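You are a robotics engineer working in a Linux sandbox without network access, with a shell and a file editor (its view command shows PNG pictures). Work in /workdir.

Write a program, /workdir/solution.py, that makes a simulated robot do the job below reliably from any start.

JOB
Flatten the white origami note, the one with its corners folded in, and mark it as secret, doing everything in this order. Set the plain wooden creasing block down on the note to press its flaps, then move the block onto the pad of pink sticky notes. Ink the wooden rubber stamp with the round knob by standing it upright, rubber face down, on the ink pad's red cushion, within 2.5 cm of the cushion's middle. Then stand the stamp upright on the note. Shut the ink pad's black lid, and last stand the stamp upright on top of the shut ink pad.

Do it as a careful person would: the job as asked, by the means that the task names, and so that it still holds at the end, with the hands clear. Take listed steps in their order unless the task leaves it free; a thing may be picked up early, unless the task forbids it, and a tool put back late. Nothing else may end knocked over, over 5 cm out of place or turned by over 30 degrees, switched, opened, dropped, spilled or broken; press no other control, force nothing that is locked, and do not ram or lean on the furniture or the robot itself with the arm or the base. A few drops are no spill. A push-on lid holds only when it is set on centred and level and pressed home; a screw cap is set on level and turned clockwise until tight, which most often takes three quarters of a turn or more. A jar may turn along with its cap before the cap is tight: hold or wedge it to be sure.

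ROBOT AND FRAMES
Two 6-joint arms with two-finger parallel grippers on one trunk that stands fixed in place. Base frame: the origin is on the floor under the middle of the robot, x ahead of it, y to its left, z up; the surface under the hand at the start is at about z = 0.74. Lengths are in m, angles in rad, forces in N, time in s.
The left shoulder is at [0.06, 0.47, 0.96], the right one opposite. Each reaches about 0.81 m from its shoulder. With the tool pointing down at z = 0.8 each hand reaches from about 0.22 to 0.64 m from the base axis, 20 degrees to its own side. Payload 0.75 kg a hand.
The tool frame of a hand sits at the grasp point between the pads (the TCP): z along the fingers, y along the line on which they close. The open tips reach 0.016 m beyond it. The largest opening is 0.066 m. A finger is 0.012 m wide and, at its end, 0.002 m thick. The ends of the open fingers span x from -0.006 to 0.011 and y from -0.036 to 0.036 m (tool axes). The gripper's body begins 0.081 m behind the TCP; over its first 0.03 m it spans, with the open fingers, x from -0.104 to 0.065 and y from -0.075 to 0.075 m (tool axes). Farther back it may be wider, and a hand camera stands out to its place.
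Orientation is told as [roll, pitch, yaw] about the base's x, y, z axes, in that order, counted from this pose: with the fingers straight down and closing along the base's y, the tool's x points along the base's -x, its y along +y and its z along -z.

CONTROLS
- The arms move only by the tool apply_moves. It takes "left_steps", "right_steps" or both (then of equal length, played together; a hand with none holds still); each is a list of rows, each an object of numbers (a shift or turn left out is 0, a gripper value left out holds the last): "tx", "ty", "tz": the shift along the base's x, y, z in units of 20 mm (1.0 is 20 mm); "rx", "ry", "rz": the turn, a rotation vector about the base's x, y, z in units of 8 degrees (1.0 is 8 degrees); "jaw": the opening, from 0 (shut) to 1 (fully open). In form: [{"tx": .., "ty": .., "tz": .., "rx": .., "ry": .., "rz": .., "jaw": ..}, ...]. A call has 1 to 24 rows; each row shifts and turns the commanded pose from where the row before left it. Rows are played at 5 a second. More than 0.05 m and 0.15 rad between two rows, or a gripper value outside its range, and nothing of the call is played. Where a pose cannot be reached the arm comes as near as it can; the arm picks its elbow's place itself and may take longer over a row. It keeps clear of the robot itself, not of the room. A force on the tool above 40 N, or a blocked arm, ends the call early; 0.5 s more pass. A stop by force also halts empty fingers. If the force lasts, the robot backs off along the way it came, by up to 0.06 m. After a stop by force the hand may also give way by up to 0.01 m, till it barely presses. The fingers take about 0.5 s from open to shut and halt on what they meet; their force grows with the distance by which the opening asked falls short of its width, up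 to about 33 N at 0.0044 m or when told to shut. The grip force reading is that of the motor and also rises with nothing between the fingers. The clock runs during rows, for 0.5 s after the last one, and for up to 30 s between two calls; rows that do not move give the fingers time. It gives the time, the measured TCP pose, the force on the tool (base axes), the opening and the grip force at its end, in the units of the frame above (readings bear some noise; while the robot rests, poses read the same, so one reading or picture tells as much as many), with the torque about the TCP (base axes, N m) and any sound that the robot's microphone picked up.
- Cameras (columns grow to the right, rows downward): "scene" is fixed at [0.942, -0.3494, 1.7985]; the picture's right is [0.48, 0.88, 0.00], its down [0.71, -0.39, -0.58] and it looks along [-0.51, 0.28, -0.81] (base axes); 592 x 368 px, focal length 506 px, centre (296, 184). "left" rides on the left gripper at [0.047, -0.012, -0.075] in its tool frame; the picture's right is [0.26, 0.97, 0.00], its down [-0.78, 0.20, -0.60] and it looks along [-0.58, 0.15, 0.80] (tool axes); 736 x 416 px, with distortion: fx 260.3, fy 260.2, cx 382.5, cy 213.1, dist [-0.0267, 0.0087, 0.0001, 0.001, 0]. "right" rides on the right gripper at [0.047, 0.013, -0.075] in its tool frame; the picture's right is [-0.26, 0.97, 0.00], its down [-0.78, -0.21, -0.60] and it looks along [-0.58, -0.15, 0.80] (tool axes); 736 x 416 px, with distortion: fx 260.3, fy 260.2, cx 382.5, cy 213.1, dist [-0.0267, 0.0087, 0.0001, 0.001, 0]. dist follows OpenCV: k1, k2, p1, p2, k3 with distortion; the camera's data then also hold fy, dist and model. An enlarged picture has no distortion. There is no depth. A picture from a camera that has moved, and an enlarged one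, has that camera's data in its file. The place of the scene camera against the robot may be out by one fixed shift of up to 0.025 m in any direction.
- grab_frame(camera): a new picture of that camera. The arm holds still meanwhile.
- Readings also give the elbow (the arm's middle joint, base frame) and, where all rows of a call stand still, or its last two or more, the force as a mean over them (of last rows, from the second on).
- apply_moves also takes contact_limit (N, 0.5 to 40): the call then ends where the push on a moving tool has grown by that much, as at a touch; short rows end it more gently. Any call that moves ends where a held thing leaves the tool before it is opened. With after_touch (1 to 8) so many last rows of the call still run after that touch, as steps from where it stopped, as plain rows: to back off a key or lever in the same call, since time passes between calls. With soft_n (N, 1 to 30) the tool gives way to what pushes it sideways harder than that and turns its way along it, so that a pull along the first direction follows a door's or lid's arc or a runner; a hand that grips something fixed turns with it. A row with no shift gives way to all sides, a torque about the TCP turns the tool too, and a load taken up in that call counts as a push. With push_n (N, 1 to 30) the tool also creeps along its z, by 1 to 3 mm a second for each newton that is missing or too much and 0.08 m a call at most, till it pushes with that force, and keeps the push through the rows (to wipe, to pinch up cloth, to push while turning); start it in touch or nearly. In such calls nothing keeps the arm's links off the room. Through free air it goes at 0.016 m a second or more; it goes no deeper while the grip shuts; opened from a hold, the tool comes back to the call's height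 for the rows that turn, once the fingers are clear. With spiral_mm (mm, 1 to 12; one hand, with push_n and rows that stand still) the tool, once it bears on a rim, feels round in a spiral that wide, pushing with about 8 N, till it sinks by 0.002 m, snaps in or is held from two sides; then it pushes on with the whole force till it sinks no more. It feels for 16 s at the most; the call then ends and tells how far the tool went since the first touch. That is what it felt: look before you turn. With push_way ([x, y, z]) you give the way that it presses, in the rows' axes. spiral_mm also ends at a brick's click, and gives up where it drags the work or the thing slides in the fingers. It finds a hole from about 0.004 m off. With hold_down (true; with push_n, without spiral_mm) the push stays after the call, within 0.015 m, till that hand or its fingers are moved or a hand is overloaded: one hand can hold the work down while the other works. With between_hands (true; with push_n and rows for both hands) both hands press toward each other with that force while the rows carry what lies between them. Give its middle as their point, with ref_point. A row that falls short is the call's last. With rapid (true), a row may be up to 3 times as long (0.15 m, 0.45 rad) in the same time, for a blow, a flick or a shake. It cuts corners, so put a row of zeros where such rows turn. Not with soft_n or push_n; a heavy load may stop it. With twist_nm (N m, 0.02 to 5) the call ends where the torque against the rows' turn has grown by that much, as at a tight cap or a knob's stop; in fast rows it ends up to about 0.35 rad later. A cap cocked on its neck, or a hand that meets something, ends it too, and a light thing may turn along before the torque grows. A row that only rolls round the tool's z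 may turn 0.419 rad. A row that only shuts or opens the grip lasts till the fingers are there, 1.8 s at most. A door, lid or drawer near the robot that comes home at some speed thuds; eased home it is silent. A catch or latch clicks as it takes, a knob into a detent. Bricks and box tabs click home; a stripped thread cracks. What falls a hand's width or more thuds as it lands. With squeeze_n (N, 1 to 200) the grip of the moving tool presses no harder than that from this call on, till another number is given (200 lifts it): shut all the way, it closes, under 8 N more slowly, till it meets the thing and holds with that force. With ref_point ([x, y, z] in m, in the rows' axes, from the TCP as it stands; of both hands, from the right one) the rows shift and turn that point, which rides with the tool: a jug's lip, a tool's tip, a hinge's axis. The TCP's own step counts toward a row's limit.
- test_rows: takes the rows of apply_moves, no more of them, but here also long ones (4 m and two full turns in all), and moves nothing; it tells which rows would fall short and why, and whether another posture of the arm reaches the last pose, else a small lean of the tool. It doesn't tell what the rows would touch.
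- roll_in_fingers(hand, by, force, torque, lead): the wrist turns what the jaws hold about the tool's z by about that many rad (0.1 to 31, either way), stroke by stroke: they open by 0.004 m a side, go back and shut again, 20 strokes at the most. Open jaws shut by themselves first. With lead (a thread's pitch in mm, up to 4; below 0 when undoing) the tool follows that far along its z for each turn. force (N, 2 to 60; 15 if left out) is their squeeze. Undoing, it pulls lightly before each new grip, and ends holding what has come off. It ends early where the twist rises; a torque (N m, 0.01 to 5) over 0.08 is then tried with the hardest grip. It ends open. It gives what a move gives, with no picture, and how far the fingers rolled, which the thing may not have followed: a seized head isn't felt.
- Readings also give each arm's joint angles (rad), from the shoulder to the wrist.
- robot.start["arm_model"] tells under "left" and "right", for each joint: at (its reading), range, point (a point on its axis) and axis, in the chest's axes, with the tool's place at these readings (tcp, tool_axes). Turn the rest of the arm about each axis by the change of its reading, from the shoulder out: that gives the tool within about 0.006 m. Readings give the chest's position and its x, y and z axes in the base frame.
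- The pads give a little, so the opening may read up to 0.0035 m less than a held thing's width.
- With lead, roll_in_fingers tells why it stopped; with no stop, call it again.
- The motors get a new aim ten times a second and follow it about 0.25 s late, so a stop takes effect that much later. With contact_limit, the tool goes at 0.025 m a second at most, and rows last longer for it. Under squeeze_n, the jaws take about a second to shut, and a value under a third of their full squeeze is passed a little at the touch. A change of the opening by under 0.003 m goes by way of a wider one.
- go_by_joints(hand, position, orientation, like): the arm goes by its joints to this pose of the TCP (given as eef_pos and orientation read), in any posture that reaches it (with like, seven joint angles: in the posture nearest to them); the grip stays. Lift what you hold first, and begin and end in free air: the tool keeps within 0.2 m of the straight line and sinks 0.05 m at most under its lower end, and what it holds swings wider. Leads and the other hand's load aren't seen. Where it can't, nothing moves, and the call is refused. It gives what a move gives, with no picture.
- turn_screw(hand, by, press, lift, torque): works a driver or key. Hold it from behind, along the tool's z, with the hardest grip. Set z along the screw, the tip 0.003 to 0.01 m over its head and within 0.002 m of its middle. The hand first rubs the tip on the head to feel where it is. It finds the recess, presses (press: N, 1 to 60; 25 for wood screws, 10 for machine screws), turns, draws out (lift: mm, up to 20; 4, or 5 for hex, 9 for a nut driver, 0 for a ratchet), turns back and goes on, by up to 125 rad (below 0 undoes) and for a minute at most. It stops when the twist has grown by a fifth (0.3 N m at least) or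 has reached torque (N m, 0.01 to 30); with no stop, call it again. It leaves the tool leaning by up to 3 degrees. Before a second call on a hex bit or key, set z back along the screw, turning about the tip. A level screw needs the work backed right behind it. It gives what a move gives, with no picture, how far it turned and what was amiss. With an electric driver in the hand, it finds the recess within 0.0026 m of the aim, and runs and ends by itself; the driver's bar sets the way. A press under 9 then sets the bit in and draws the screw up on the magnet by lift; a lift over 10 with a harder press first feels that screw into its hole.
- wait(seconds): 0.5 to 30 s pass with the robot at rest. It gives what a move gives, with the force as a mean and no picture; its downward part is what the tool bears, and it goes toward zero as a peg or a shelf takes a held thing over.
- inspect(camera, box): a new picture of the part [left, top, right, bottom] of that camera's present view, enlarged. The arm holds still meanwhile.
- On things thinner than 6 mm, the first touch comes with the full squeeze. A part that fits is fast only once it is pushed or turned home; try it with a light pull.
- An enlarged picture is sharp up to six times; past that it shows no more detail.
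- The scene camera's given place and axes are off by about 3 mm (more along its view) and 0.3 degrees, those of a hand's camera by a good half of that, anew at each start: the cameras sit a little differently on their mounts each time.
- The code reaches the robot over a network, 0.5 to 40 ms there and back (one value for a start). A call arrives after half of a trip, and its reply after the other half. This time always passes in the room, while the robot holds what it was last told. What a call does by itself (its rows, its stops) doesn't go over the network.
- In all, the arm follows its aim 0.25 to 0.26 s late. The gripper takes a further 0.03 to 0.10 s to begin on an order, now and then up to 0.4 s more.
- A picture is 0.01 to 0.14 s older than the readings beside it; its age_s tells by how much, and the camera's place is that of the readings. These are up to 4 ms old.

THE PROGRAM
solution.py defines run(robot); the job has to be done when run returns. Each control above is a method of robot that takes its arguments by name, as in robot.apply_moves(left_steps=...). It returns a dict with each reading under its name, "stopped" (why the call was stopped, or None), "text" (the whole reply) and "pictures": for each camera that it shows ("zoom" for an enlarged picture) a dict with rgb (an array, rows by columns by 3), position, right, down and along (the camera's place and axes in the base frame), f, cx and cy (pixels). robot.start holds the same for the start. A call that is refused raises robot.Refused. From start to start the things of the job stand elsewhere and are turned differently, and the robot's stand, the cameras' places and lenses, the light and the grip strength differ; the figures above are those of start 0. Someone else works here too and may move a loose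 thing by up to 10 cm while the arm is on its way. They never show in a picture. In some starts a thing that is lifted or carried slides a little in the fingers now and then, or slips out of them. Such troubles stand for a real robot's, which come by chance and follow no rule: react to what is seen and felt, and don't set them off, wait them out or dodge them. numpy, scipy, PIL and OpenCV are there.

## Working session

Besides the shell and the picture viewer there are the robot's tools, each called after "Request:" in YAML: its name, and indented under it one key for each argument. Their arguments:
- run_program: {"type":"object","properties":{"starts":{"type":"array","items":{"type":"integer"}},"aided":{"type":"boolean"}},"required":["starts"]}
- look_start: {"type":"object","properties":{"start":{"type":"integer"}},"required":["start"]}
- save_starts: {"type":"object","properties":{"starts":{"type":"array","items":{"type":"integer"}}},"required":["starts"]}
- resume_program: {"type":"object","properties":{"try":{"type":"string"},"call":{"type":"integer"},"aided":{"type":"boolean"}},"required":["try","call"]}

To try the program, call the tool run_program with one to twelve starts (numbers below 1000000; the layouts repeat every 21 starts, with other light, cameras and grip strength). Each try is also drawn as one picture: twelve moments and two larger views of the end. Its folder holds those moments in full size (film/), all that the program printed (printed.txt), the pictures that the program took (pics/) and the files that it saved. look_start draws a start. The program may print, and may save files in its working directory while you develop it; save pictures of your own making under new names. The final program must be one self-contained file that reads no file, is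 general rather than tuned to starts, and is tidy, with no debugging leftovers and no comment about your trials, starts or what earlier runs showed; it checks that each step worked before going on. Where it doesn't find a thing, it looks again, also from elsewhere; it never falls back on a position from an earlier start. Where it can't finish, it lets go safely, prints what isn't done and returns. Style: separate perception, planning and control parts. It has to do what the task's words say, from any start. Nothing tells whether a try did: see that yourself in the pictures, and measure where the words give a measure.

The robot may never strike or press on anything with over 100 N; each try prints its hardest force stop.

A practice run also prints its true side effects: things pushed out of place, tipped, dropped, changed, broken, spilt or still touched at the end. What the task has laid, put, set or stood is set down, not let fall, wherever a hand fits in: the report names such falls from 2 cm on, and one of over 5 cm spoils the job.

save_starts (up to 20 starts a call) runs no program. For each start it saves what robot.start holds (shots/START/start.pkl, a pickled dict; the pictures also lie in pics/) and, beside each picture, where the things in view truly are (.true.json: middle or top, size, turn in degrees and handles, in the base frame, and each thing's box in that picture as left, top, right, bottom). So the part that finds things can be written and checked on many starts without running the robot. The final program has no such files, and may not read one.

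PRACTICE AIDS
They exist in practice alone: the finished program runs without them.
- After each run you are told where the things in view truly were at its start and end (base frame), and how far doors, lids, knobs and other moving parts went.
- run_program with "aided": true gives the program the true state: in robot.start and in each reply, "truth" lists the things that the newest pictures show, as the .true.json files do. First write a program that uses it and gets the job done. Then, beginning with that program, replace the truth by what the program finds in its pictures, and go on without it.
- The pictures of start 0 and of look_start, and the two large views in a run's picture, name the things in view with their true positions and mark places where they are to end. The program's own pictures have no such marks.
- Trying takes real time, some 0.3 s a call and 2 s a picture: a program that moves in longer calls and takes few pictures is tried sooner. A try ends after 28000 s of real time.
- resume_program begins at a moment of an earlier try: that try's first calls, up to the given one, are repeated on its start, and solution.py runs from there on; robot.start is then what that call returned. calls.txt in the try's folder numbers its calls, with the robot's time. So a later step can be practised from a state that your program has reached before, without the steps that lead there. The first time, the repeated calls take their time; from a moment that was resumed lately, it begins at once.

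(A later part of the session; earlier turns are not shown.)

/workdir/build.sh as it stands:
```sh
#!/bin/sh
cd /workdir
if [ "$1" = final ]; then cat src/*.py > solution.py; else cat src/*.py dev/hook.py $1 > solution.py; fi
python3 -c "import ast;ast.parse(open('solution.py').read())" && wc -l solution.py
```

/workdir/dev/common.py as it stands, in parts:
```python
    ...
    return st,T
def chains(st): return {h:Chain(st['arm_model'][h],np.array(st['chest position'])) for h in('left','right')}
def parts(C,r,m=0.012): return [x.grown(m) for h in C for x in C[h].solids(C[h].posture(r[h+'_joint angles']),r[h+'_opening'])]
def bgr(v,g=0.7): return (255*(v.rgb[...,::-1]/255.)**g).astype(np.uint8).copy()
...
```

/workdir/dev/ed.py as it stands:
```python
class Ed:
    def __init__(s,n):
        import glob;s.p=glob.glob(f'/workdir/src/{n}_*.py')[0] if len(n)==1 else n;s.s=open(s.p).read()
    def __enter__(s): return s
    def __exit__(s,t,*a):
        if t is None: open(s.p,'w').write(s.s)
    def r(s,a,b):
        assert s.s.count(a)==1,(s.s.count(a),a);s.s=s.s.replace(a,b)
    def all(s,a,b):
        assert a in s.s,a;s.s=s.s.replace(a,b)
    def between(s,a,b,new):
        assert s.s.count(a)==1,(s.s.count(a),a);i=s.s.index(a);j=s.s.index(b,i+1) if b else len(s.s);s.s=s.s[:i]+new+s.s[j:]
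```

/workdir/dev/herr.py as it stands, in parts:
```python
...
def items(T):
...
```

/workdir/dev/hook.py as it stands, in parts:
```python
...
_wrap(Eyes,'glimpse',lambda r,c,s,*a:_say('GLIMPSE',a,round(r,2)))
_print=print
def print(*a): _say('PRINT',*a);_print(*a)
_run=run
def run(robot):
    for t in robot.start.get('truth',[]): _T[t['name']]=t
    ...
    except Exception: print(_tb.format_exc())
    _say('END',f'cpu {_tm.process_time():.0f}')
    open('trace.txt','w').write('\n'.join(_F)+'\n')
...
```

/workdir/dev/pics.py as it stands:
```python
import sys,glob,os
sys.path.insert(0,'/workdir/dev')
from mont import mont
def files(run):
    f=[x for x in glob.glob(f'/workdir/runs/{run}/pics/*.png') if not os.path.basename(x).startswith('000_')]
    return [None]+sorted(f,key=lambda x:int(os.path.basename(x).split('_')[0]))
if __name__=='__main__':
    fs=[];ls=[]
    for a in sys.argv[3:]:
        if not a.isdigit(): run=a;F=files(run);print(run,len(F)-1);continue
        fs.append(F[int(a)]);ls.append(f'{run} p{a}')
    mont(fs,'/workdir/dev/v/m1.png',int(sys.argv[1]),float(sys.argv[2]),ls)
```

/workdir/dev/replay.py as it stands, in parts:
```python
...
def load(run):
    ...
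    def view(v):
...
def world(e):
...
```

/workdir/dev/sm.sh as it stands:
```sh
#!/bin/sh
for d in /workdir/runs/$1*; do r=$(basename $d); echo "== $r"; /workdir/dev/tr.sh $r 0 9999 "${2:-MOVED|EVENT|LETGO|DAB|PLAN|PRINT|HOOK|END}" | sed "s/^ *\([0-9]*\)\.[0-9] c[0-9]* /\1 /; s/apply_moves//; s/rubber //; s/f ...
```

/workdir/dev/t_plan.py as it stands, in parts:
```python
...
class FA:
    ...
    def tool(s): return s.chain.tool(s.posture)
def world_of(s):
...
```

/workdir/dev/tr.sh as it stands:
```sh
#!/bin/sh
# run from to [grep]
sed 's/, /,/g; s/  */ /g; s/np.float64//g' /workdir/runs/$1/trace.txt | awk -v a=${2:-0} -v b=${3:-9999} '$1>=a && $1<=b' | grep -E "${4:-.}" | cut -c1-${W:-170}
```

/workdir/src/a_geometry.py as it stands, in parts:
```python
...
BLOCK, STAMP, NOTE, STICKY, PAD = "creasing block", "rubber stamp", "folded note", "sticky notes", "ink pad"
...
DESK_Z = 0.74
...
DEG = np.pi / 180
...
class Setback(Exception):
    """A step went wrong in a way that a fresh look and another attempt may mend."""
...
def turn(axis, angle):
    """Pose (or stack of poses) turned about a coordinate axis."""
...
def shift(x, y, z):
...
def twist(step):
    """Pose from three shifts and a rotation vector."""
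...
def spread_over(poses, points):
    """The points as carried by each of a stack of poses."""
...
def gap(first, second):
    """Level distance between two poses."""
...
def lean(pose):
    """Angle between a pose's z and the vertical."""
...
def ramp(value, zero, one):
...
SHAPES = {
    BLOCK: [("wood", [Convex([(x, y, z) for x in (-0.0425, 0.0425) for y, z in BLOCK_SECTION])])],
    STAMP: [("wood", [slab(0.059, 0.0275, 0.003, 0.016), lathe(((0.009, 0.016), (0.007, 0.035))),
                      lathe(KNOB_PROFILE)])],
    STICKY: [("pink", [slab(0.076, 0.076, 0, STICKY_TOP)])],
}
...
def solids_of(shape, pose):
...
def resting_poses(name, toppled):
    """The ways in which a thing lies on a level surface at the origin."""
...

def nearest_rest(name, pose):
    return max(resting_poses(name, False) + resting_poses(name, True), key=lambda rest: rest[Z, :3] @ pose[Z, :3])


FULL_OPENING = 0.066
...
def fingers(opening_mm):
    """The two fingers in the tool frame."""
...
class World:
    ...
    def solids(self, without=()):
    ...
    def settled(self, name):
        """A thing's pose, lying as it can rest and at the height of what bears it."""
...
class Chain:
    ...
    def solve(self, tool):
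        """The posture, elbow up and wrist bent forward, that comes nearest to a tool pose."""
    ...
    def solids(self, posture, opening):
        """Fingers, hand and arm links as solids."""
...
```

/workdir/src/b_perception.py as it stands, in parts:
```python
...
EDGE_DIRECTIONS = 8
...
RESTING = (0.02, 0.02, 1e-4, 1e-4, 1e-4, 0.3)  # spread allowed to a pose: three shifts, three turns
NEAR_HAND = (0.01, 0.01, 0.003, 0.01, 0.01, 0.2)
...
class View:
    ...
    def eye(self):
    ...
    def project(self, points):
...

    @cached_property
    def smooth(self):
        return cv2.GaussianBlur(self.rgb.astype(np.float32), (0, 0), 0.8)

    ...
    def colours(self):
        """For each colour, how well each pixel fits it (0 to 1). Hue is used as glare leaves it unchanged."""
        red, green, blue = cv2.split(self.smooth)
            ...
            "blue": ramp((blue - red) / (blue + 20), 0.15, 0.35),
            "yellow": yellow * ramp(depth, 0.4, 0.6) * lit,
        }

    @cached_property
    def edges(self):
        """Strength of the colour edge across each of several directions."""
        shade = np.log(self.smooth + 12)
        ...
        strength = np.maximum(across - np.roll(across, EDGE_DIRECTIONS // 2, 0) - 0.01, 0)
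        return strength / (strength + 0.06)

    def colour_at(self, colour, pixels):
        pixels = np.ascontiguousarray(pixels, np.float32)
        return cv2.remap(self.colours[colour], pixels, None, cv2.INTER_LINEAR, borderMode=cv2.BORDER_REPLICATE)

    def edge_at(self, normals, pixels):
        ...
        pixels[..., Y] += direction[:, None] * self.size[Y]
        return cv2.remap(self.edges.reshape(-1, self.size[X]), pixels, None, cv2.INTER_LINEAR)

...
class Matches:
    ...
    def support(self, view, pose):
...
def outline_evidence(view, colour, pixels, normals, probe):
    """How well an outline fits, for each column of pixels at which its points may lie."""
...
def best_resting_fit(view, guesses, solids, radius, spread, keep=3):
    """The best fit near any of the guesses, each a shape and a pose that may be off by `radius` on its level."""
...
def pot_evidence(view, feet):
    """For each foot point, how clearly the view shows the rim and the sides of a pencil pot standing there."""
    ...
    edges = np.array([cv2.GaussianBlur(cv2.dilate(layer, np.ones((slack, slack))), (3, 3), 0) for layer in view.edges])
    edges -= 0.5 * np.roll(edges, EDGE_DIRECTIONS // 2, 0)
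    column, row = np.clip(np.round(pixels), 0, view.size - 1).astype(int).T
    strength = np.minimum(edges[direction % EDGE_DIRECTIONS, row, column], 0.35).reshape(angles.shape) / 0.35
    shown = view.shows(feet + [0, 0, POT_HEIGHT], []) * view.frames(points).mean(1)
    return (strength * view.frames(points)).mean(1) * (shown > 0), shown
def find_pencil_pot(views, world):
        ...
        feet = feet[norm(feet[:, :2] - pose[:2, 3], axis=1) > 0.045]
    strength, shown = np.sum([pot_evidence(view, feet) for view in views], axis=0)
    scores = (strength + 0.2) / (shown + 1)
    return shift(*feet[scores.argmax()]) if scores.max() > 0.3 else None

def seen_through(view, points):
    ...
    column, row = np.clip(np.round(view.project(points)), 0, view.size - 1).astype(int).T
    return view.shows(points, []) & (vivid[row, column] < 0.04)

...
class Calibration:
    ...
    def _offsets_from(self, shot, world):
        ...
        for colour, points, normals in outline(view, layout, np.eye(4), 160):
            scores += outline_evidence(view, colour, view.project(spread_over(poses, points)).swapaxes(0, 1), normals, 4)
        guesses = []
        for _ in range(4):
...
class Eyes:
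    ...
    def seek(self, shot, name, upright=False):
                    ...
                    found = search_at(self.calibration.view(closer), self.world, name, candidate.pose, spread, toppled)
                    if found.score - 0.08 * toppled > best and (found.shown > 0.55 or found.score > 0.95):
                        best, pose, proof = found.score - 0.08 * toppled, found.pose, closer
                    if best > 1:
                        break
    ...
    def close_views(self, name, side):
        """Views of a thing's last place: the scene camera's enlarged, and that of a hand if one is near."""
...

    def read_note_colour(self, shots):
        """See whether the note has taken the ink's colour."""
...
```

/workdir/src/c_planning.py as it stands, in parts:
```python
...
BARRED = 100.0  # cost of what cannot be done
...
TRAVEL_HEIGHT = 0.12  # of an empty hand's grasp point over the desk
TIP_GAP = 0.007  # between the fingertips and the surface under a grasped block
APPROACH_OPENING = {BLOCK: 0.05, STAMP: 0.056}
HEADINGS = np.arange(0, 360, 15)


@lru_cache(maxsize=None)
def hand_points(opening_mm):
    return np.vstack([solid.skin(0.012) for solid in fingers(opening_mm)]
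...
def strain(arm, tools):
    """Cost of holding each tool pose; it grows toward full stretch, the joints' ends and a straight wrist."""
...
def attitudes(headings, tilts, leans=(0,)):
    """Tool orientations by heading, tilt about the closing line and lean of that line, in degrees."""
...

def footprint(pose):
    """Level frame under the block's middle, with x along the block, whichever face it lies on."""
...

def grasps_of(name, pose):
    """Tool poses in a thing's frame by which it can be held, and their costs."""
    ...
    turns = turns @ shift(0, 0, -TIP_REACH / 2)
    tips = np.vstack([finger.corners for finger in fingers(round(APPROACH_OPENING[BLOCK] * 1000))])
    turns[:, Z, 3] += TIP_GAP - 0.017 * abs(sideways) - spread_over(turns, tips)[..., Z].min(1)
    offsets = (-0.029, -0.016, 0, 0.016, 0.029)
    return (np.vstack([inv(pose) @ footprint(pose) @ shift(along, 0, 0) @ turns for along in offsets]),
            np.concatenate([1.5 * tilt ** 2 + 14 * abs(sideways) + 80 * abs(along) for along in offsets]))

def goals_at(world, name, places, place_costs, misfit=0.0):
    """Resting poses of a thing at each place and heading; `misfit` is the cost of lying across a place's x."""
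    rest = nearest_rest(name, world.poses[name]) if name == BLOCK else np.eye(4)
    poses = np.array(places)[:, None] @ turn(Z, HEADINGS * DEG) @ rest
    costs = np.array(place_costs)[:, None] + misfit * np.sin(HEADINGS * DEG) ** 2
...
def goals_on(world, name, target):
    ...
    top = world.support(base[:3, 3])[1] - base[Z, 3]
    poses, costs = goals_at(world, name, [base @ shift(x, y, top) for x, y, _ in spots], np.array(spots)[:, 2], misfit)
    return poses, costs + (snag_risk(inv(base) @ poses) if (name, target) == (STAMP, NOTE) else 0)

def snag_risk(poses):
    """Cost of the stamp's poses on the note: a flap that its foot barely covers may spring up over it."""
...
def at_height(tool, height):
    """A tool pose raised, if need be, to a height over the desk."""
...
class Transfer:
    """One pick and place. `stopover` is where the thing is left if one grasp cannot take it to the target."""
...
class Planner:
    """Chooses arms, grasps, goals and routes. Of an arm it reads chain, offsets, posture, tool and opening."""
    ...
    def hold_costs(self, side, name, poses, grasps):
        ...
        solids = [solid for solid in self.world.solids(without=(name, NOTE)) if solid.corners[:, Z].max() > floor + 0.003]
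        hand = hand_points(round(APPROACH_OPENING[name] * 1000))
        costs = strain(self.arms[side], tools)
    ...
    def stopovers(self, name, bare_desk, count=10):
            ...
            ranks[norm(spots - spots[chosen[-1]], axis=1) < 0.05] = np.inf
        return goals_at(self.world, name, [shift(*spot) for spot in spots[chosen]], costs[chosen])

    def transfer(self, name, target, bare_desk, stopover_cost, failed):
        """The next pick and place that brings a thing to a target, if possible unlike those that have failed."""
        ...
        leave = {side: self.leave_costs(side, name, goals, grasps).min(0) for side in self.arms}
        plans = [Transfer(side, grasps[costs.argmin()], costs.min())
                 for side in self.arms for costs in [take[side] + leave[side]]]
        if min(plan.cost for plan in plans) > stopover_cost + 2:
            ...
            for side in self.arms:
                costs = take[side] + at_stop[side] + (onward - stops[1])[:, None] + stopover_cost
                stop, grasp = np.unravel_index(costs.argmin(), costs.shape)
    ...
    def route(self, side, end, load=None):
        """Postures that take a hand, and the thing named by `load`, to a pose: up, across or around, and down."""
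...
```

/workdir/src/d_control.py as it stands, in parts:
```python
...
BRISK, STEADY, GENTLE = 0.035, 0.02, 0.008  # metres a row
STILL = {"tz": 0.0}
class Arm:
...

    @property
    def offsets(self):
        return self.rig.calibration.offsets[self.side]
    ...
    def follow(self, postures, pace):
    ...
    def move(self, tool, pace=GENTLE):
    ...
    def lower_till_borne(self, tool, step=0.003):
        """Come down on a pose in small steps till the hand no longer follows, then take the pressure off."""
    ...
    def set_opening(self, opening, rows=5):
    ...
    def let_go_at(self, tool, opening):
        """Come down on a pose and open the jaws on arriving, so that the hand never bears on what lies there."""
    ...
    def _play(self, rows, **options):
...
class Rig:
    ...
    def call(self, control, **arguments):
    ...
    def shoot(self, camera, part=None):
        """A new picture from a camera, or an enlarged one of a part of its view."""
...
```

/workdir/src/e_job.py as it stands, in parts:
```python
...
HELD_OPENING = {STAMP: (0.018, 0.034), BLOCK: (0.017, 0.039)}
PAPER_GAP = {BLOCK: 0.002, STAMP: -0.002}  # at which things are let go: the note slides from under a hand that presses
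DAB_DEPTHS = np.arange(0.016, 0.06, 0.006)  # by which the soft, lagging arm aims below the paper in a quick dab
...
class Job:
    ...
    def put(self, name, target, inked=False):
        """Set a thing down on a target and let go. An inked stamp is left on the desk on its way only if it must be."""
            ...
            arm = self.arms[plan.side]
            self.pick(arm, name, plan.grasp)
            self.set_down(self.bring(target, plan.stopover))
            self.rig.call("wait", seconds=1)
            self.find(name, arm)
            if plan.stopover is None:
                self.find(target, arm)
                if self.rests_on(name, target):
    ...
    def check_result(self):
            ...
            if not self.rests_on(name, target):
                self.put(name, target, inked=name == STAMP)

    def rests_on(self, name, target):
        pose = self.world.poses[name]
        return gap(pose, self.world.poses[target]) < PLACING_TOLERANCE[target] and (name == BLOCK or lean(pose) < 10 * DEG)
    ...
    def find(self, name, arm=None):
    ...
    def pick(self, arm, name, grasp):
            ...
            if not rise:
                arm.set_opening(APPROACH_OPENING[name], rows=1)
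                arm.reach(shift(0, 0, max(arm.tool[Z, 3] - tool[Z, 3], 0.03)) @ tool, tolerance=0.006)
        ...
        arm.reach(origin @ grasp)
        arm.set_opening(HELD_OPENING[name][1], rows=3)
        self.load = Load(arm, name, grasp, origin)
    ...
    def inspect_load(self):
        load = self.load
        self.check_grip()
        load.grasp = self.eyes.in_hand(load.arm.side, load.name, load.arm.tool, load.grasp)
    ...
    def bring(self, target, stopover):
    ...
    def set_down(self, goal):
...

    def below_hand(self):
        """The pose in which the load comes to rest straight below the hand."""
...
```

```bash
cd /workdir; cat > /tmp/e1.py <<'E'
import sys; sys.path.insert(0,'dev')
from ed import Ed
with Ed('b') as e:
    e.r('''    @cached_property
    def smooth(self):''','''    @property
    def smooth(self):''')
    e.r('how well each pixel fits it (0 to 1)','how well each pixel fits it (0 to 255)')
    e.r('''        return {
            "wood"''','''        fits = {
            "wood"''')
    e.r('''ramp(depth, 0.4, 0.6) * lit,
        }
''','''ramp(depth, 0.4, 0.6) * lit,
        }
        return {colour: np.uint8(255 * fit + 0.5) for colour, fit in fits.items()}
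''')
    e.r('"""Strength of the colour edge across each of several directions."""','"""Strength (0 to 255) of the colour edge across each of several directions."""')
    e.r('return strength / (strength + 0.06)','return np.uint8(255 * strength / (strength + 0.06) + 0.5)')
    e.r('''        return cv2.remap(self.colours[colour], pixels, None, cv2.INTER_LINEAR, borderMode=cv2.BORDER_REPLICATE)''',
        '''        return cv2.remap(self.colours[colour], pixels, None, cv2.INTER_LINEAR, borderMode=cv2.BORDER_REPLICATE) / 255''')
    e.r('''self.size[X]), pixels, None, cv2.INTER_LINEAR)''','''self.size[X]), pixels, None, cv2.INTER_LINEAR) / 255''')
    e.r('''    edges -= 0.5 * np.roll(edges, EDGE_DIRECTIONS // 2, 0)
''','')
    e.r('''    strength = np.minimum(edges[direction % EDGE_DIRECTIONS, row, column], 0.35).reshape(angles.shape) / 0.35
''','''    along, crosswise = (edges[(direction + quarter) % EDGE_DIRECTIONS, row, column].reshape(angles.shape) / 255
                        for quarter in (0, EDGE_DIRECTIONS // 2))
    strength = np.minimum(along - 0.5 * crosswise, 0.35) / 0.35
''')
    e.r('''    strength, shown = np.sum([pot_evidence(view, feet) for view in views], axis=0)
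    scores = (strength + 0.2) / (shown + 1)
''','''    scores, batches = np.zeros(len(feet)), 8
    for first in range(batches):
        strength, shown = np.sum([pot_evidence(view, feet[first::batches]) for view in views], axis=0)
        scores[first::batches] = (strength + 0.2) / (shown + 1)
''')
    e.r('(vivid[row, column] < 0.04)','(vivid[row, column] < 10)')
    e.r('''            scores += outline_evidence(view, colour, view.project(spread_over(poses, points)).swapaxes(0, 1), normals, 4)
''','''            batches = (view.project(spread_over(batch, points)).swapaxes(0, 1) for batch in np.array_split(poses, 16))
            scores += np.concatenate([outline_evidence(view, colour, pixels, normals, 4) for pixels in batches])
''')
E
python3 /tmp/e1.py; sed -i "s/f'cpu {_tm.process_time():.0f}')/f'cpu {_tm.process_time():.0f}',__import__('resource').getrusage(0).ru_maxrss\/\/1024,'MB')/" dev/hook.py; grep -n "colours\[\|\.edges" src/*.py | cut -c1-90; ./build.sh; cd dev; head -12 common.py | cut -c1-150; python3 t_mem.py | cut -c1-60
cat > t_lie.py <<'E'
from replay import *
import glob,os
def lies(view,w,spread):
    base=w.settled(BLOCK);base=base@inv(nearest_rest(BLOCK,base));S=w.solids(without=(BLOCK,NOTE))
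    return [max(best_resting_fit(view,[(SHAPES[BLOCK],base@turn(Z,h)@r)],S,0.012,spread).score for h in(0,np.pi)) for r in resting_poses(BLOCK,False)+resting_poses(BLOCK,True)]
out={}
for d in sorted(glob.glob('/workdir/runs/'+sys.argv[1]+'_*/log.pkl')):
    run=d.split('/')[-2];D,shots,view=load(run);seen=set()
    for e in D['log']:
        if e['kind']=='track' and e['name']==BLOCK and e['res'][1]>.7 and e['view']['id'] not in seen:
            i=e['view']['id'];seen.add(i);cam=shots[i]['camera']=='scene';w=world(e);w.poses[BLOCK]=e['res'][0]
            s=np.array(lies(view(e['view']),w,RESTING if cam else NEAR_HAND));t=shots[i]['truth'][BLOCK]['tilt']
            if t>45: print(run,i,cam,t,s.round(2))
            else:
                out.setdefault((cam,e['res'][3]>.9),[]).append(s[0]-s[1:].max())
                if s[0]-s[1:].max()<-0.02 and e['res'][3]>.9: print(run,i,cam,t,s.round(2))
for k,v in out.items(): print('scene,full',k,len(v),np.percentile(v,[0,5,25,50,75]).round(2))
E
python3 t_lie.py '01[78]' > /tmp/l1 & python3 t_lie.py '02[34]'; wait; cat /tmp/l1
```

```text
src/b_perception.py:124:        return cv2.remap(self.colours[colour], pixels, None, cv2.I
src/b_perception.py:131:        return cv2.remap(self.edges.reshape(-1, self.size[X]), pix
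src/b_perception.py:411:    edges = np.array([cv2.GaussianBlur(cv2.dilate(layer, np.ones((
src/b_perception.py:435:    vivid = cv2.blur(np.max([view.colours[colour] for colour in ("
1909 solution.py
import glob,json,pickle,sys,types,time
import numpy as np,cv2
sys.path.insert(0,'/workdir/dev')
from mont import mont
S=types.ModuleType('sol');sys.modules['sol']=S
for f in sorted(glob.glob('/workdir/src/*.py')): exec(compile(open(f).read(),f,'exec'),S.__dict__)
from sol import *
np.set_printoptions(precision=2,suppress=True,linewidth=220)
def true_pose(t):
    if 'own_corners' in t:
        oc=np.array(t['own_corners']);x=oc[2]-oc[3];yaw=np.arctan2(x[1],x[0]);m=(oc[2]+oc[3])/2
        if (np.array(t['centre'])-m)@turn(Z,yaw)[:3,1]<0: yaw+=np.pi
base 95
9 views 212 {'wood': 'uint8', 'pink': 'uint8', 'red': 'uint8
[ 0.67 -0.26] 212 1.975416660308838
023_start52 41 False 0 [0.86 1.   1.06 0.92]
023_start58 36 False 0 [0.88 0.88 0.91 0.63]
023_start60 37 False 0 [0.77 0.92 1.03 0.85]
023_start61 40 False 0 [0.85 1.03 1.03 0.68]
024_start66 27 False 90 [0.78 1.09 0.68 0.77]
024_start66 28 False 90 [0.84 1.09 0.73 0.82]
024_start66 29 False 90 [0.9  1.09 0.92 0.61]
024_start66 36 False 90 [0.85 1.09 0.86 0.56]
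024_start66 40 False 90 [0.66 1.05 0.69 0.53]
024_start66 41 False 90 [0.98 1.07 0.96 0.54]
024_start66 42 False 90 [0.81 1.05 0.66 0.73]
024_start66 46 False 90 [0.67 1.02 0.74 0.56]
024_start66 101 True 90 [0.7  1.07 0.63 0.65]
024_start69 27 False 0 [1.01 0.85 1.06 0.65]
024_start83 120 True 0 [0.81 0.7  0.98 0.81]
scene,full (False, True) 105 [-0.26 -0.02  0.02  0.04  0.06]
scene,full (True, False) 12 [0.   0.01 0.02 0.09 0.14]
scene,full (False, False) 23 [-0.01 -0.    0.02  0.06  0.09]
scene,full (True, True) 7 [-0.18 -0.1   0.08  0.09  0.12]
017_start1 26 False 0 [0.66 1.04 1.02 0.81]
018_start51 30 False 0 [0.82 0.82 0.84 0.65]
018_start51 37 False 0 [0.99 0.94 1.01 0.62]
018_start55 53 False 0 [1.02 1.02 1.04 0.93]
018_start56 30 False 0 [0.94 0.98 0.91 0.89]
scene,full (False, True) 108 [-0.38 -0.02  0.02  0.04  0.07]
scene,full (True, True) 6 [0.08 0.08 0.11 0.13 0.16]
scene,full (False, False) 23 [-0.19 -0.04  0.01  0.05  0.09]
scene,full (True, False) 14 [-0.26 -0.15  0.02  0.07  0.15]
```

```bash
cd /workdir/dev; python3 replay.py 3 0.62 023_start52 41 023_start60 37 023_start61 40 024_start83 120 024_start66 27 101
```

```text
(no output)
```

View /workdir/dev/v/m1.png

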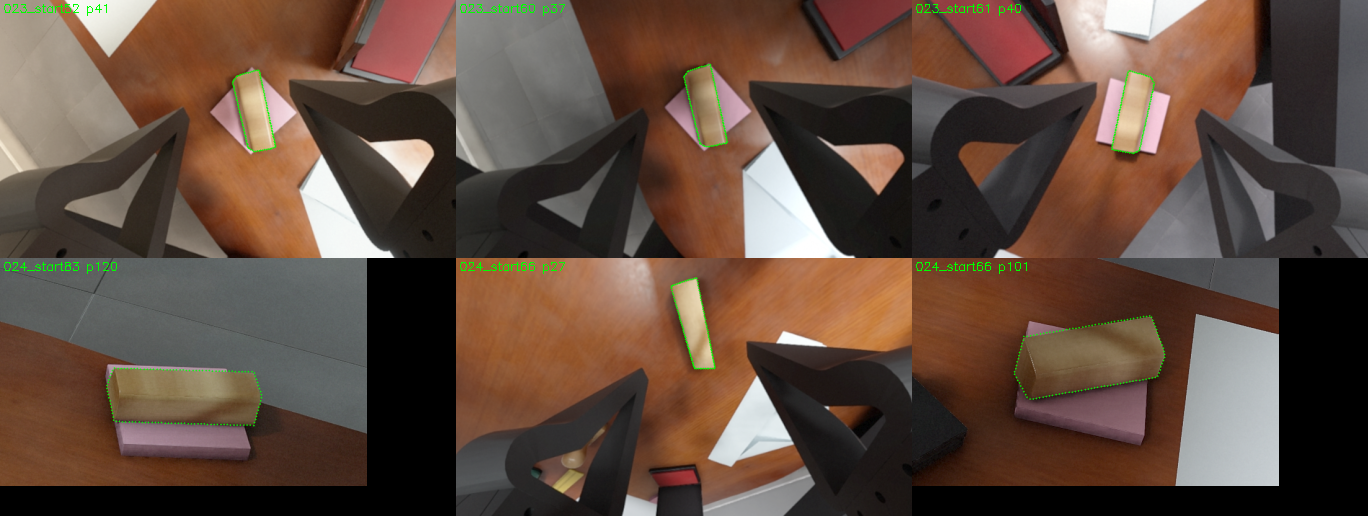

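```bash
cd /workdir; cat > /tmp/e1.py <<'E'
import sys; sys.path.insert(0,'dev')
from ed import Ed
with Ed('a') as e:
    e.between('''@lru_cache(maxsize=None)
def resting_poses''','def nearest_rest','''def grounded(name, attitude):
    """A thing's pose in an attitude, centred over the origin and touching its level."""
    corners = np.vstack([solid.corners for solid in solids_of(SHAPES[name], attitude)])
    x, y, _ = (corners.min(0) + corners.max(0)) / 2
    return shift(-x, -y, -corners[:, Z].min()) @ attitude


@lru_cache(maxsize=None)
def resting_poses(name, toppled):
    """The ways in which a thing lies on a level surface at the origin."""
    if not toppled:
        return [np.eye(4)]
    tips = {STAMP: [turn(Z, half) @ tip @ turn(Z, -half) for tip in (turn(X, 89 * DEG), turn(Y, 110 * DEG))
                    for half in (0, np.pi)],
            BLOCK: [turn(X, angle * DEG) for angle in (-90, 113, 180)]}
    return [grounded(name, tip) for tip in tips.get(name, [])]


def on_its_side(name, pose):
    """Whether this is the block, lying neither on its underside nor on its top."""
    return name == BLOCK and 25 * DEG < lean(pose) < 150 * DEG


''')
with Ed('b') as e:
    e.r('''                    if found.score - 0.08 * toppled > best and (found.shown > 0.55 or found.score > 0.95):
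                        best, pose, proof = found.score - 0.08 * toppled, found.pose, closer
''','''                    score = found.score - toppled * (0.15 if name == BLOCK else 0.05)
                    if score > best and (found.shown > 0.55 or found.score > 0.95):
                        best, pose, proof = score, found.pose, closer
''')
    e.r('''    def read_note_colour(self''','''    def read_block_side(self, side):
        """See which of its faces the block lies on; one view alone may mistake that."""
        pose, solids = self.world.settled(BLOCK), self.world.solids(without=(BLOCK, NOTE))
        place, views, rated = pose @ inv(nearest_rest(BLOCK, pose)), self.close_views(BLOCK, side), []
        rests = zip(resting_poses(BLOCK, False) + resting_poses(BLOCK, True), (0, 0.04, 0.08, 0.12))
        for (rest, doubt), heading in product(rests, (0, np.pi)):
            guesses = [(SHAPES[BLOCK], place @ turn(Z, heading) @ rest)]
            seen = [best_resting_fit(view, guesses, solids, 0.015, NEAR_HAND) for view in views]
            rated.append((np.mean([part.score for part in seen]) - doubt, max(seen, key=lambda part: part.score).pose))
        self.world.poses[BLOCK] = max(rated, key=lambda entry: entry[0])[1]

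    def read_note_colour(self''')
with Ed('c') as e:
    e.r('''APPROACH_OPENING = {BLOCK: 0.05, STAMP: 0.056}
''','')
    e.between('def footprint(pose):','def grasps_of','''def clear_opening(name, pose):
    """The opening with which the fingers come down on a thing and leave it."""
    return 0.038 if on_its_side(name, pose) else {BLOCK: 0.05, STAMP: 0.056}[name]


def grip_base(pose):
    """The frame, in the block's own, on which the fingers come down: along two parallel faces if it is toppled."""
    if on_its_side(BLOCK, pose):
        return shift(0, 0.0035, 0.012) @ turn(X, -np.sign(pose[Z, Y]) * np.pi / 2) @ shift(0, 0, -TIP_GAP)
    return inv(nearest_rest(BLOCK, pose))


''')
    e.r('fingers(round(APPROACH_OPENING[BLOCK] * 1000))','fingers(round(clear_opening(name, pose) * 1000))')
    e.r('inv(pose) @ footprint(pose) @ shift(along','grip_base(pose) @ shift(along')
    e.r('''def goals_at(world, name, places, place_costs, misfit=0.0):
    """Resting poses of a thing at each place and heading; `misfit` is the cost of lying across a place's x."""
    rest = nearest_rest(name, world.poses[name]) if name == BLOCK else np.eye(4)
''','''def goals_at(rest, places, place_costs, misfit=0.0):
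    """A way of resting, taken to each place and heading; `misfit` is the cost of lying across a place's x."""
''')
    e.r('''    poses, costs = goals_at(world, name, [base''','''    rest = nearest_rest(name, world.poses[name]) if name == BLOCK else np.eye(4)
    poses, costs = goals_at(rest, [base''')
    e.r('hand_points(round(APPROACH_OPENING[name] * 1000))','hand_points(round(clear_opening(name, poses[0]) * 1000))')
    e.r('''        return goals_at(self.world, name, [shift(*spot) for spot in spots[chosen]], costs[chosen])''',
        '''        return goals_at(righting(name, self.world.poses[name]), [shift(*spot) for spot in spots[chosen]], costs[chosen])''')
    e.r('''def snag_risk(poses):''','''def righting(name, pose):
    """How to leave a thing on the desk: a block on its side goes on an edge, from which it tips upright."""
    if on_its_side(name, pose):
        return grounded(name, turn(X, np.sign(pose[Z, Y]) * 40 * DEG))
    return nearest_rest(name, pose) if name == BLOCK else np.eye(4)


def snag_risk(poses):''')
    e.r('''        plans = [Transfer(side, grasps[costs.argmin()], costs.min())
''','''        toppled = on_its_side(name, pose)
        plans = [Transfer(side, grasps[costs.argmin()], costs.min() + toppled * BARRED / 2)
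''')
    e.r('''                costs = take[side] + at_stop[side] + (onward - stops[1])[:, None] + stopover_cost''',
        '''                costs = take[side] + at_stop[side] + (0 if toppled else (onward - stops[1])[:, None] + stopover_cost)''')
with Ed('e') as e:
    e.r('''            self.pick(arm, name, plan.grasp)
            self.set_down(self.bring(target, plan.stopover))
            self.rig.call("wait", seconds=1)
            self.find(name, arm)
            if plan.stopover is None:
''','''            toppled = on_its_side(name, self.world.poses[name])
            self.pick(arm, name, plan.grasp)
            feels_toppled = name == BLOCK and arm.opening < TOPPLED_OPENING
            self.set_down(self.bring(target, plan.stopover))
            self.rig.call("wait", seconds=1)
            self.find(name, arm)
            if toppled or feels_toppled:
                self.eyes.read_block_side(arm.side)
            if plan.stopover is None and (toppled or not on_its_side(name, self.world.poses[name])):
''')
    e.r('''PAPER_GAP = {''','''TOPPLED_OPENING = 0.0255  # narrower than this, the fingers hold the block by its top and its underside
PAPER_GAP = {''')
    e.r('''                self.put(name, target, inked=name == STAMP)
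''','''                self.put(name, target, inked=name == STAMP)
        if lean(self.world.poses[BLOCK]) > 25 * DEG:
            print("Not done: the block has tipped over and could not be set upright again.")
''')
    e.r('arm.set_opening(APPROACH_OPENING[name], rows=1)','arm.set_opening(clear_opening(name, expected), rows=1)')
    e.r('arm.set_opening(HELD_OPENING[name][1], rows=3)','arm.set_opening(min(HELD_OPENING[name][1], arm.opening - 0.008), rows=3)')
    e.between('''        load = self.load
        if self.world.support(pose[:3, 3])[0] == NOTE:''','    def below_hand','''        load, opening = self.load, clear_opening(self.load.name, pose)
        if self.world.support(pose[:3, 3])[0] == NOTE:
            load.arm.let_go_at(shift(0, 0, PAPER_GAP[load.name]) @ pose @ load.grasp, opening)
        else:
            load.arm.lower_till_borne(pose @ load.grasp)
            load.arm.set_opening(opening)
        self.world.poses[load.name], self.load = pose, None
        if on_its_side(load.name, pose):
            load.arm.move(load.arm.tool @ shift(0, 0, -0.04))

''')
    e.between('''        load = self.load
        lost = load and''','def run(robot)','''        if self.load and self.load.arm.opening > 0.008:
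            self.put_back()
        for arm in self.arms.values():
            if arm.tool[Z, 3] < DESK_Z + TRAVEL_HEIGHT - 0.02:
                arm.follow(arm.chain.solve(np.linspace(arm.tool, at_height(arm.tool, TRAVEL_HEIGHT), 4)), STEADY)
        lost = self.load
        if lost:
            self.world.poses[lost.name], self.load = self.below_hand(), None
        for arm in self.arms.values():
            if arm.opening < FULL_OPENING - 0.004:
                arm.set_opening(FULL_OPENING, rows=2)
        if lost:
            self.find(lost.name, lost.arm)
            if lost.name == BLOCK:
                self.eyes.read_block_side(lost.arm.side)


''')
E
python3 /tmp/e1.py; grep -n APPROACH_OPENING src/*.py;  sed -i "s/^_print=print/_wrap(Eyes,'read_block_side',lambda r,c,s,*a:_say('SIDE',_err(BLOCK,s.world.poses[BLOCK])))\n_print=print/" dev/hook.py; ./build.sh; cd dev; cat > t_right.py <<'E'
from t_plan import *
rng=np.random.default_rng(int(sys.argv[1]))
for s in range(int(sys.argv[1]),21,2):
    st,w=world_of(s);C=chains(st);A={h:FA(C[h]) for h in C};P=Planner(w,A);p0=w.poses[BLOCK];out=[]
    for k in (0,1):
        w.poses[BLOCK]=p0@turn(Z,rng.uniform(0,6.3))@resting_poses(BLOCK,True)[k]
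        try:
            p=P.transfer(BLOCK,NOTE,lambda x:np.ones(len(x)),4,[]);out.append(f'{p.side[0]} {p.cost:.0f} '+('AS IS' if p.stopover is None else f'd{gap(p.stopover,p0)*100:.0f}'))
        except Setback as e: out.append('!!!')
    print(s,*out,sep=' | ',end=' ;; ')
E
python3 t_right.py 0 > /tmp/l1 & python3 t_right.py 1; wait; cat /tmp/l1
```

```text
1951 solution.py
Still running in the background as job /tmp/bash_jobs.1000/c49e2a8a32ae (pid 11440).
```

```bash
cat /tmp/bash_jobs.1000/c49e2a8a32ae/std*; cat /tmp/l1; ps aux --sort=-%cpu | head -4 | cut -c1-150; env | grep -i thread
```

```text
1951 solution.py
USER       PID %CPU %MEM    VSZ   RSS TTY      STAT START   TIME COMMAND
```

```bash
kill -- -$(cat /tmp/bash_jobs.1000/c49e2a8a32ae/pid); cd /workdir; cat > /tmp/e1.py <<'E'
import sys; sys.path.insert(0,'dev')
from ed import Ed
with Ed('c') as e:
    e.r('''    turns, tilt, sideways = attitudes((0, 180), range(-40, 41, 10), (-10, 0, 10))
''','''    toppled = on_its_side(name, pose)
    turns, tilt, sideways = attitudes((0, 180), range(-40, 41, 20 if toppled else 10), (0,) if toppled else (-10, 0, 10))
''')
    e.r('offsets = (-0.029, -0.016, 0, 0.016, 0.029)','offsets = (-0.024, 0, 0.024) if toppled else (-0.029, -0.016, 0, 0.016, 0.029)')
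E
python3 /tmp/e1.py; ./build.sh; cd dev; export OPENBLAS_NUM_THREADS=1 OMP_NUM_THREADS=1; time (timeout 280 python3 -u t_right.py 0 > /tmp/l1 & timeout 280 python3 -u t_right.py 1; wait; cat /tmp/l1)
```

```text
1952 solution.py
1 | r 5 d19 | r 15 d19 ;; 3 | r 1 d16 | r 1 d15 ;; 5 | r 1 d20 | r 2 d20 ;; 7 | r 1 d18 | r 2 d17 ;; 9 | r 2 d10 | r 5 d10 ;; 11 | r 4 d12 | r 1 d12 ;; 13 | r 2 d6 | r 1 d6 ;; 15 | r 1 d19 | r 1 d19 ;; 17 | r 3 d8 | r 15 d8 ;; 19 | r 1 d13 | r 1 d14 ;; 0 | r 1 d17 | r 1 d17 ;; 2 | r 3 d13 | r 1 d13 ;; 4 | r 1 d10 | r 0 d14 ;; 6 | r 3 d19 | !!! ;; 8 | !!! | r 1 d18 ;; 10 | r 1 d13 | r 1 d13 ;; 12 | r 1 d16 | r 1 d17 ;; 14 | r 3 d9 | r 3 d9 ;; 16 | r 1 d21 | r 1 d21 ;; 18 | r 1 d18 | r 1 d18 ;; 20 | r 2 d19 | r 9 d13 ;; 
real	0m42.142s
user	1m21.756s
sys	0m0.438s
```

Request:
resume_program:
  try: "024_start66"
  call: 42
  aided: true

```text
start 66: the program ran to its end; ended at 72 s after 0 calls; force stops 0; side effects: creasing block tipped; picture: runs/025_start66/film.png
truly, at the start (base frame, m): creasing block middle [0.426, -0.296, 0.752], turned -76.0 degrees; folded note middle [0.319, -0.135, 0.744], its own corners [[0.331, -0.103, 0.761], [0.314, -0.169, 0.76], [0.292, -0.272, 0.752], [0.362, -0.002, 0.751]], 58% lying open; sticky notes middle [0.518, 0.192, 0.745], turned 142.0 degrees; rubber stamp middle [0.626, -0.111, 0.777], turned -135.0 degrees; ink pad middle [0.486, 0.053, 0.746], turned 12.0 degrees; ink pad lid middle [0.475, 0.102, 0.784], turned to 100.1 degrees (shut 0.0, open 178.0); pencil middle [0.402, -0.417, 0.827], turned -134.0 degrees; colored pencil middle [0.396, -0.423, 0.826], turned -135.0 degrees; colored pencil middle [0.39, -0.428, 0.827], turned -136.0 degrees; pencil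 pot middle [0.383, -0.41, 0.788], turned -135.0 degrees; eraser middle [0.354, -0.443, 0.749], turned -79.0 degrees; tape spool middle [0.333, -0.491, 0.784], turned -65.0 degrees; tape roll middle [0.331, -0.487, 0.783], turned -65.0 degrees; tape dispenser middle [0.332, -0.49, 0.768], turned -65.0 degrees; pen cap middle [0.286, -0.486, 0.745], turned 157.0 degrees; black pen middle [0.263, -0.54, 0.745], turned 157.0 degrees
truly, at the end (base frame, m): creasing block middle [0.447, -0.292, 0.757], turned -74.0 degrees; folded note middle [0.319, -0.135, 0.744], its own corners [[0.331, -0.103, 0.761], [0.314, -0.169, 0.76], [0.292, -0.272, 0.752], [0.362, -0.002, 0.751]], 58% lying open; sticky notes middle [0.518, 0.192, 0.745], turned 142.0 degrees; rubber stamp middle [0.626, -0.111, 0.777], turned -135.0 degrees; ink pad middle [0.486, 0.053, 0.746], turned 12.0 degrees; ink pad lid middle [0.475, 0.102, 0.784], turned to 100.1 degrees (shut 0.0, open 178.0); pencil middle [0.402, -0.417, 0.827], turned -134.0 degrees; colored pencil middle [0.396, -0.423, 0.826], turned -135.0 degrees; pencil pot middle [0.383, -0.41, 0.788], turned -135.0 degrees; eraser middle [0.354, -0.443, 0.749], turned -79.0 degrees; tape spool middle [0.333, -0.491, 0.784], turned -65.0 degrees; tape roll middle [0.331, -0.487, 0.783], turned -65.0 degrees; tape dispenser middle [0.332, -0.49, 0.768], turned -65.0 degrees; black pen middle [0.263, -0.54, 0.745], turned 157.0 degrees; letter sheet middle [0.668, 0.286, 0.74], its own corners [[0.637, 0.46, 0.74], [0.492, 0.3, 0.74], [0.7, 0.113, 0.74], [0.844, 0.273, 0.74]], 100% lying open
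truly, parts that move: ink pad lid turns from 0 (shut) to 178 (open) degrees: 100.1 at the start, 100.1 to 100.1 on the way, 100.1 at the end; crayon case lid turns from 0 (shut) to 115 (open) degrees: -0 at the start, -0 to -0 on the way, -0 at the end
Traceback (most recent call last):
  File "solution.py", line 1948, in run
    try: _run(robot)
         ~~~~^^^^^^^
  File "solution.py", line 1856, in run
    job = Job(robot)
  File "solution.py", line 1572, in __init__
    eye = np.array(robot.start["pictures"]["scene"]["position"])
                   ~~~~~~~~~~~~~~~~~~~~~~~^^^^^^^^^
KeyError: 'scene'
```

```bash
cd /workdir; dev/sm.sh 025 'MOVED|EVENT|LETGO|PLAN|PRINT|HOOK|SIDE|GRIP|CONS|END'
```

```text
== 025_start66
0 p0 Traceback (most recent call last):|0 p0 END cpu 1 93 MB|
```

```bash
cd /workdir; sed -i 's/eye = np.array(robot.start\["pictures"\]\["scene"\]\["position"\])/eye = self.rig.shoot("scene").view.eye/' src/e_job.py; ./build.sh
```

```text
1952 solution.py
```

Request:
resume_program:
  try: "024_start66"
  call: 42
  aided: true

```text
start 66: the program ran to its end; ended at 394 s after 309 calls; force stops 0; side effects: none; picture: runs/026_start66/film.png
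truly, at the start (base frame, m): creasing block middle [0.426, -0.296, 0.752], turned -76.0 degrees; folded note middle [0.319, -0.135, 0.744], its own corners [[0.331, -0.103, 0.761], [0.314, -0.169, 0.76], [0.292, -0.272, 0.752], [0.362, -0.002, 0.751]], 58% lying open; sticky notes middle [0.518, 0.192, 0.745], turned 142.0 degrees; rubber stamp middle [0.626, -0.111, 0.777], turned -135.0 degrees; ink pad middle [0.486, 0.053, 0.746], turned 12.0 degrees; ink pad lid middle [0.475, 0.102, 0.784], turned to 100.1 degrees (shut 0.0, open 178.0); pencil middle [0.402, -0.417, 0.827], turned -134.0 degrees; colored pencil middle [0.396, -0.423, 0.826], turned -135.0 degrees; colored pencil middle [0.39, -0.428, 0.827], turned -136.0 degrees; pencil pot middle [0.383, -0.41, 0.788], turned -135.0 degrees; eraser middle [0.354, -0.443, 0.749], turned -79.0 degrees; tape spool middle [0.333, -0.491, 0.784], turned -65.0 degrees; tape roll middle [0.331, -0.487, 0.783], turned -65.0 degrees; tape dispenser middle [0.332, -0.49, 0.768], turned -65.0 degrees; pen cap middle [0.286, -0.486, 0.745], turned 157.0 degrees; black pen middle [0.263, -0.54, 0.745], turned 157.0 degrees
truly, at the end (base frame, m): creasing block middle [0.519, 0.19, 0.762], turned 82.0 degrees; folded note middle [0.319, -0.145, 0.744], its own corners [[0.331, -0.113, 0.761], [0.316, -0.18, 0.76], [0.299, -0.284, 0.751], [0.357, -0.01, 0.751]], 58% lying open; sticky notes middle [0.518, 0.192, 0.745], turned 142.0 degrees; rubber stamp middle [0.486, 0.055, 0.794], turned 175.0 degrees; ink pad middle [0.486, 0.052, 0.746], turned 12.0 degrees; ink pad lid middle [0.486, 0.051, 0.755], turned to -0.0 degrees (shut 0.0, open 178.0); colored pencil middle [0.39, -0.428, 0.827], turned -136.0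 degrees; colored pencil middle [0.396, -0.423, 0.826], turned -135.0 degrees; pencil middle [0.402, -0.417, 0.827], turned -134.0 degrees; pencil pot middle [0.383, -0.41, 0.788], turned -135.0 degrees; tape spool middle [0.333, -0.491, 0.784], turned -65.0 degrees; tape roll middle [0.331, -0.487, 0.783], turned -65.0 degrees; eraser middle [0.354, -0.443, 0.749], turned -79.0 degrees; tape dispenser middle [0.332, -0.49, 0.768], turned -65.0 degrees; pen cap middle [0.286, -0.486, 0.745], turned 157.0 degrees; black pen middle [0.263, -0.54, 0.745], turned 157.0 degrees
truly, parts that move: ink pad lid turns from 0 (shut) to 178 (open) degrees: 100.1 at the start, -0 to 100.1 on the way, -0 at the end; crayon case lid turns from 0 (shut) to 115 (open) degrees: -0 at the start, -0 to -0 on the way, -0 at the end; hole punch lever turns from 0 (shut) to 27 (open) degrees: -0 at the start, -0 to -0 on the way, -0 at the end
```

```bash
cd /workdir; dev/sm.sh 026 'MOVED|EVENT|LETGO|PLAN|PRINT|HOOK|SIDE|GRIP|CONS|END'
```

```text
== 026_start66
109 p22 CONS stamp err [1.2,4,-0] yaw -1 lean 0/0 False 0s|109 p22 CONS block err [1.8,7,-0] yaw 180 lean 0/90 False 4s|109 p25 block -> note right 0.1 tilt 0|129 p32 GRIP 23|135 p38 LETGO  [(2.6,89)]|144 p44 SIDE err [-12.6,7.1,14.2] yaw -0 lean 90/90|144 p46 block -> note right 0.8 tilt 90 side -90STOPOVER [271.7,-353.5]|157 p49 GRIP 23|176 p51 MOVED block [3,10,-5] |181 p55 SIDE err [-14.7,4.8,-2] yaw -1 lean 0/0|181 p58 block -> note right 1.4 tilt 10|197 p61 GRIP 30.8|205 p67 LETGO  [(4.4,4)]|214 p71 block -> sticky left 1.7 tilt 40|231 p74 GRIP 30.4|253 p82 stamp -> pad right 3.7 tilt 40|267 p85 GRIP 23.8|288 p93 stamp -> note right 2.5 tilt 40|298 p96 GRIP 24.6|315 p103 MOVED note [-1,-4.5] |319 p106 MOVED note [0.5,-4.5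] |319 p109 LETGO  [(2.9,1)]|356 p126 stamp -> pad left 1.4 tilt 40|367 p129 GRIP 23.4|393 p146 END cpu 39 272 MB|
```

```bash
cd /workdir; cat > dev/x_drop.py <<'E'
_tr=Job.travel;_dr={}
def _travel(s,arm,tool):
    if s.load and 'done' not in _dr:
        rng=_dr.setdefault('rng',np.random.default_rng(int(abs(s.rig.robot.start['left_eef_pos'][0])*1e4)))
        k=_dr.setdefault('k',int(rng.choice([2,3,3,4,4,5])));seen=_dr.setdefault('seen',[])
        if not any(l is s.load for l in seen): seen.append(s.load)
        if len(seen)==k:
            _dr['done']=1;route=s.planner.route(arm.side,tool,s.load.name);n=int(rng.integers(8,22))
            arm.follow(route[:n],STEADY)
            P=s.world.poses[s.load.name]=arm.tool@inv(s.load.grasp);m=shift(*arm.tool[:3,3])
            ax=[P[:3,0],-P[:3,0]] if s.load.name==BLOCK else [turn(Z,a)[:3,0] for a in rng.uniform(0,6.3,3)]
            c=[m@twist(np.r_[0,0,.005,a*(1.0 if s.load.name==BLOCK else .6)])@inv(m)@arm.tool for a in ax]
            arm.move(min(c,key=lambda t:strain(arm,t)),STEADY);arm._play([{'jaw':1.0},STILL,STILL,STILL]);arm.move(shift(0,0,.04)@arm.tool,STEADY);arm._play([{'jaw':0.0},STILL,STILL])
            s.rig.shoot(arm.side);s.rig.shoot('scene');t=_T.get(s.load.name,{})
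            raise Setback(f"TEST DROP {k} {t.get('centre')} tilt {t.get('tilt')}")
    _tr(s,arm,tool)
Job.travel=_travel
E
./build.sh dev/x_drop.py
```

```text
1969 solution.py
```

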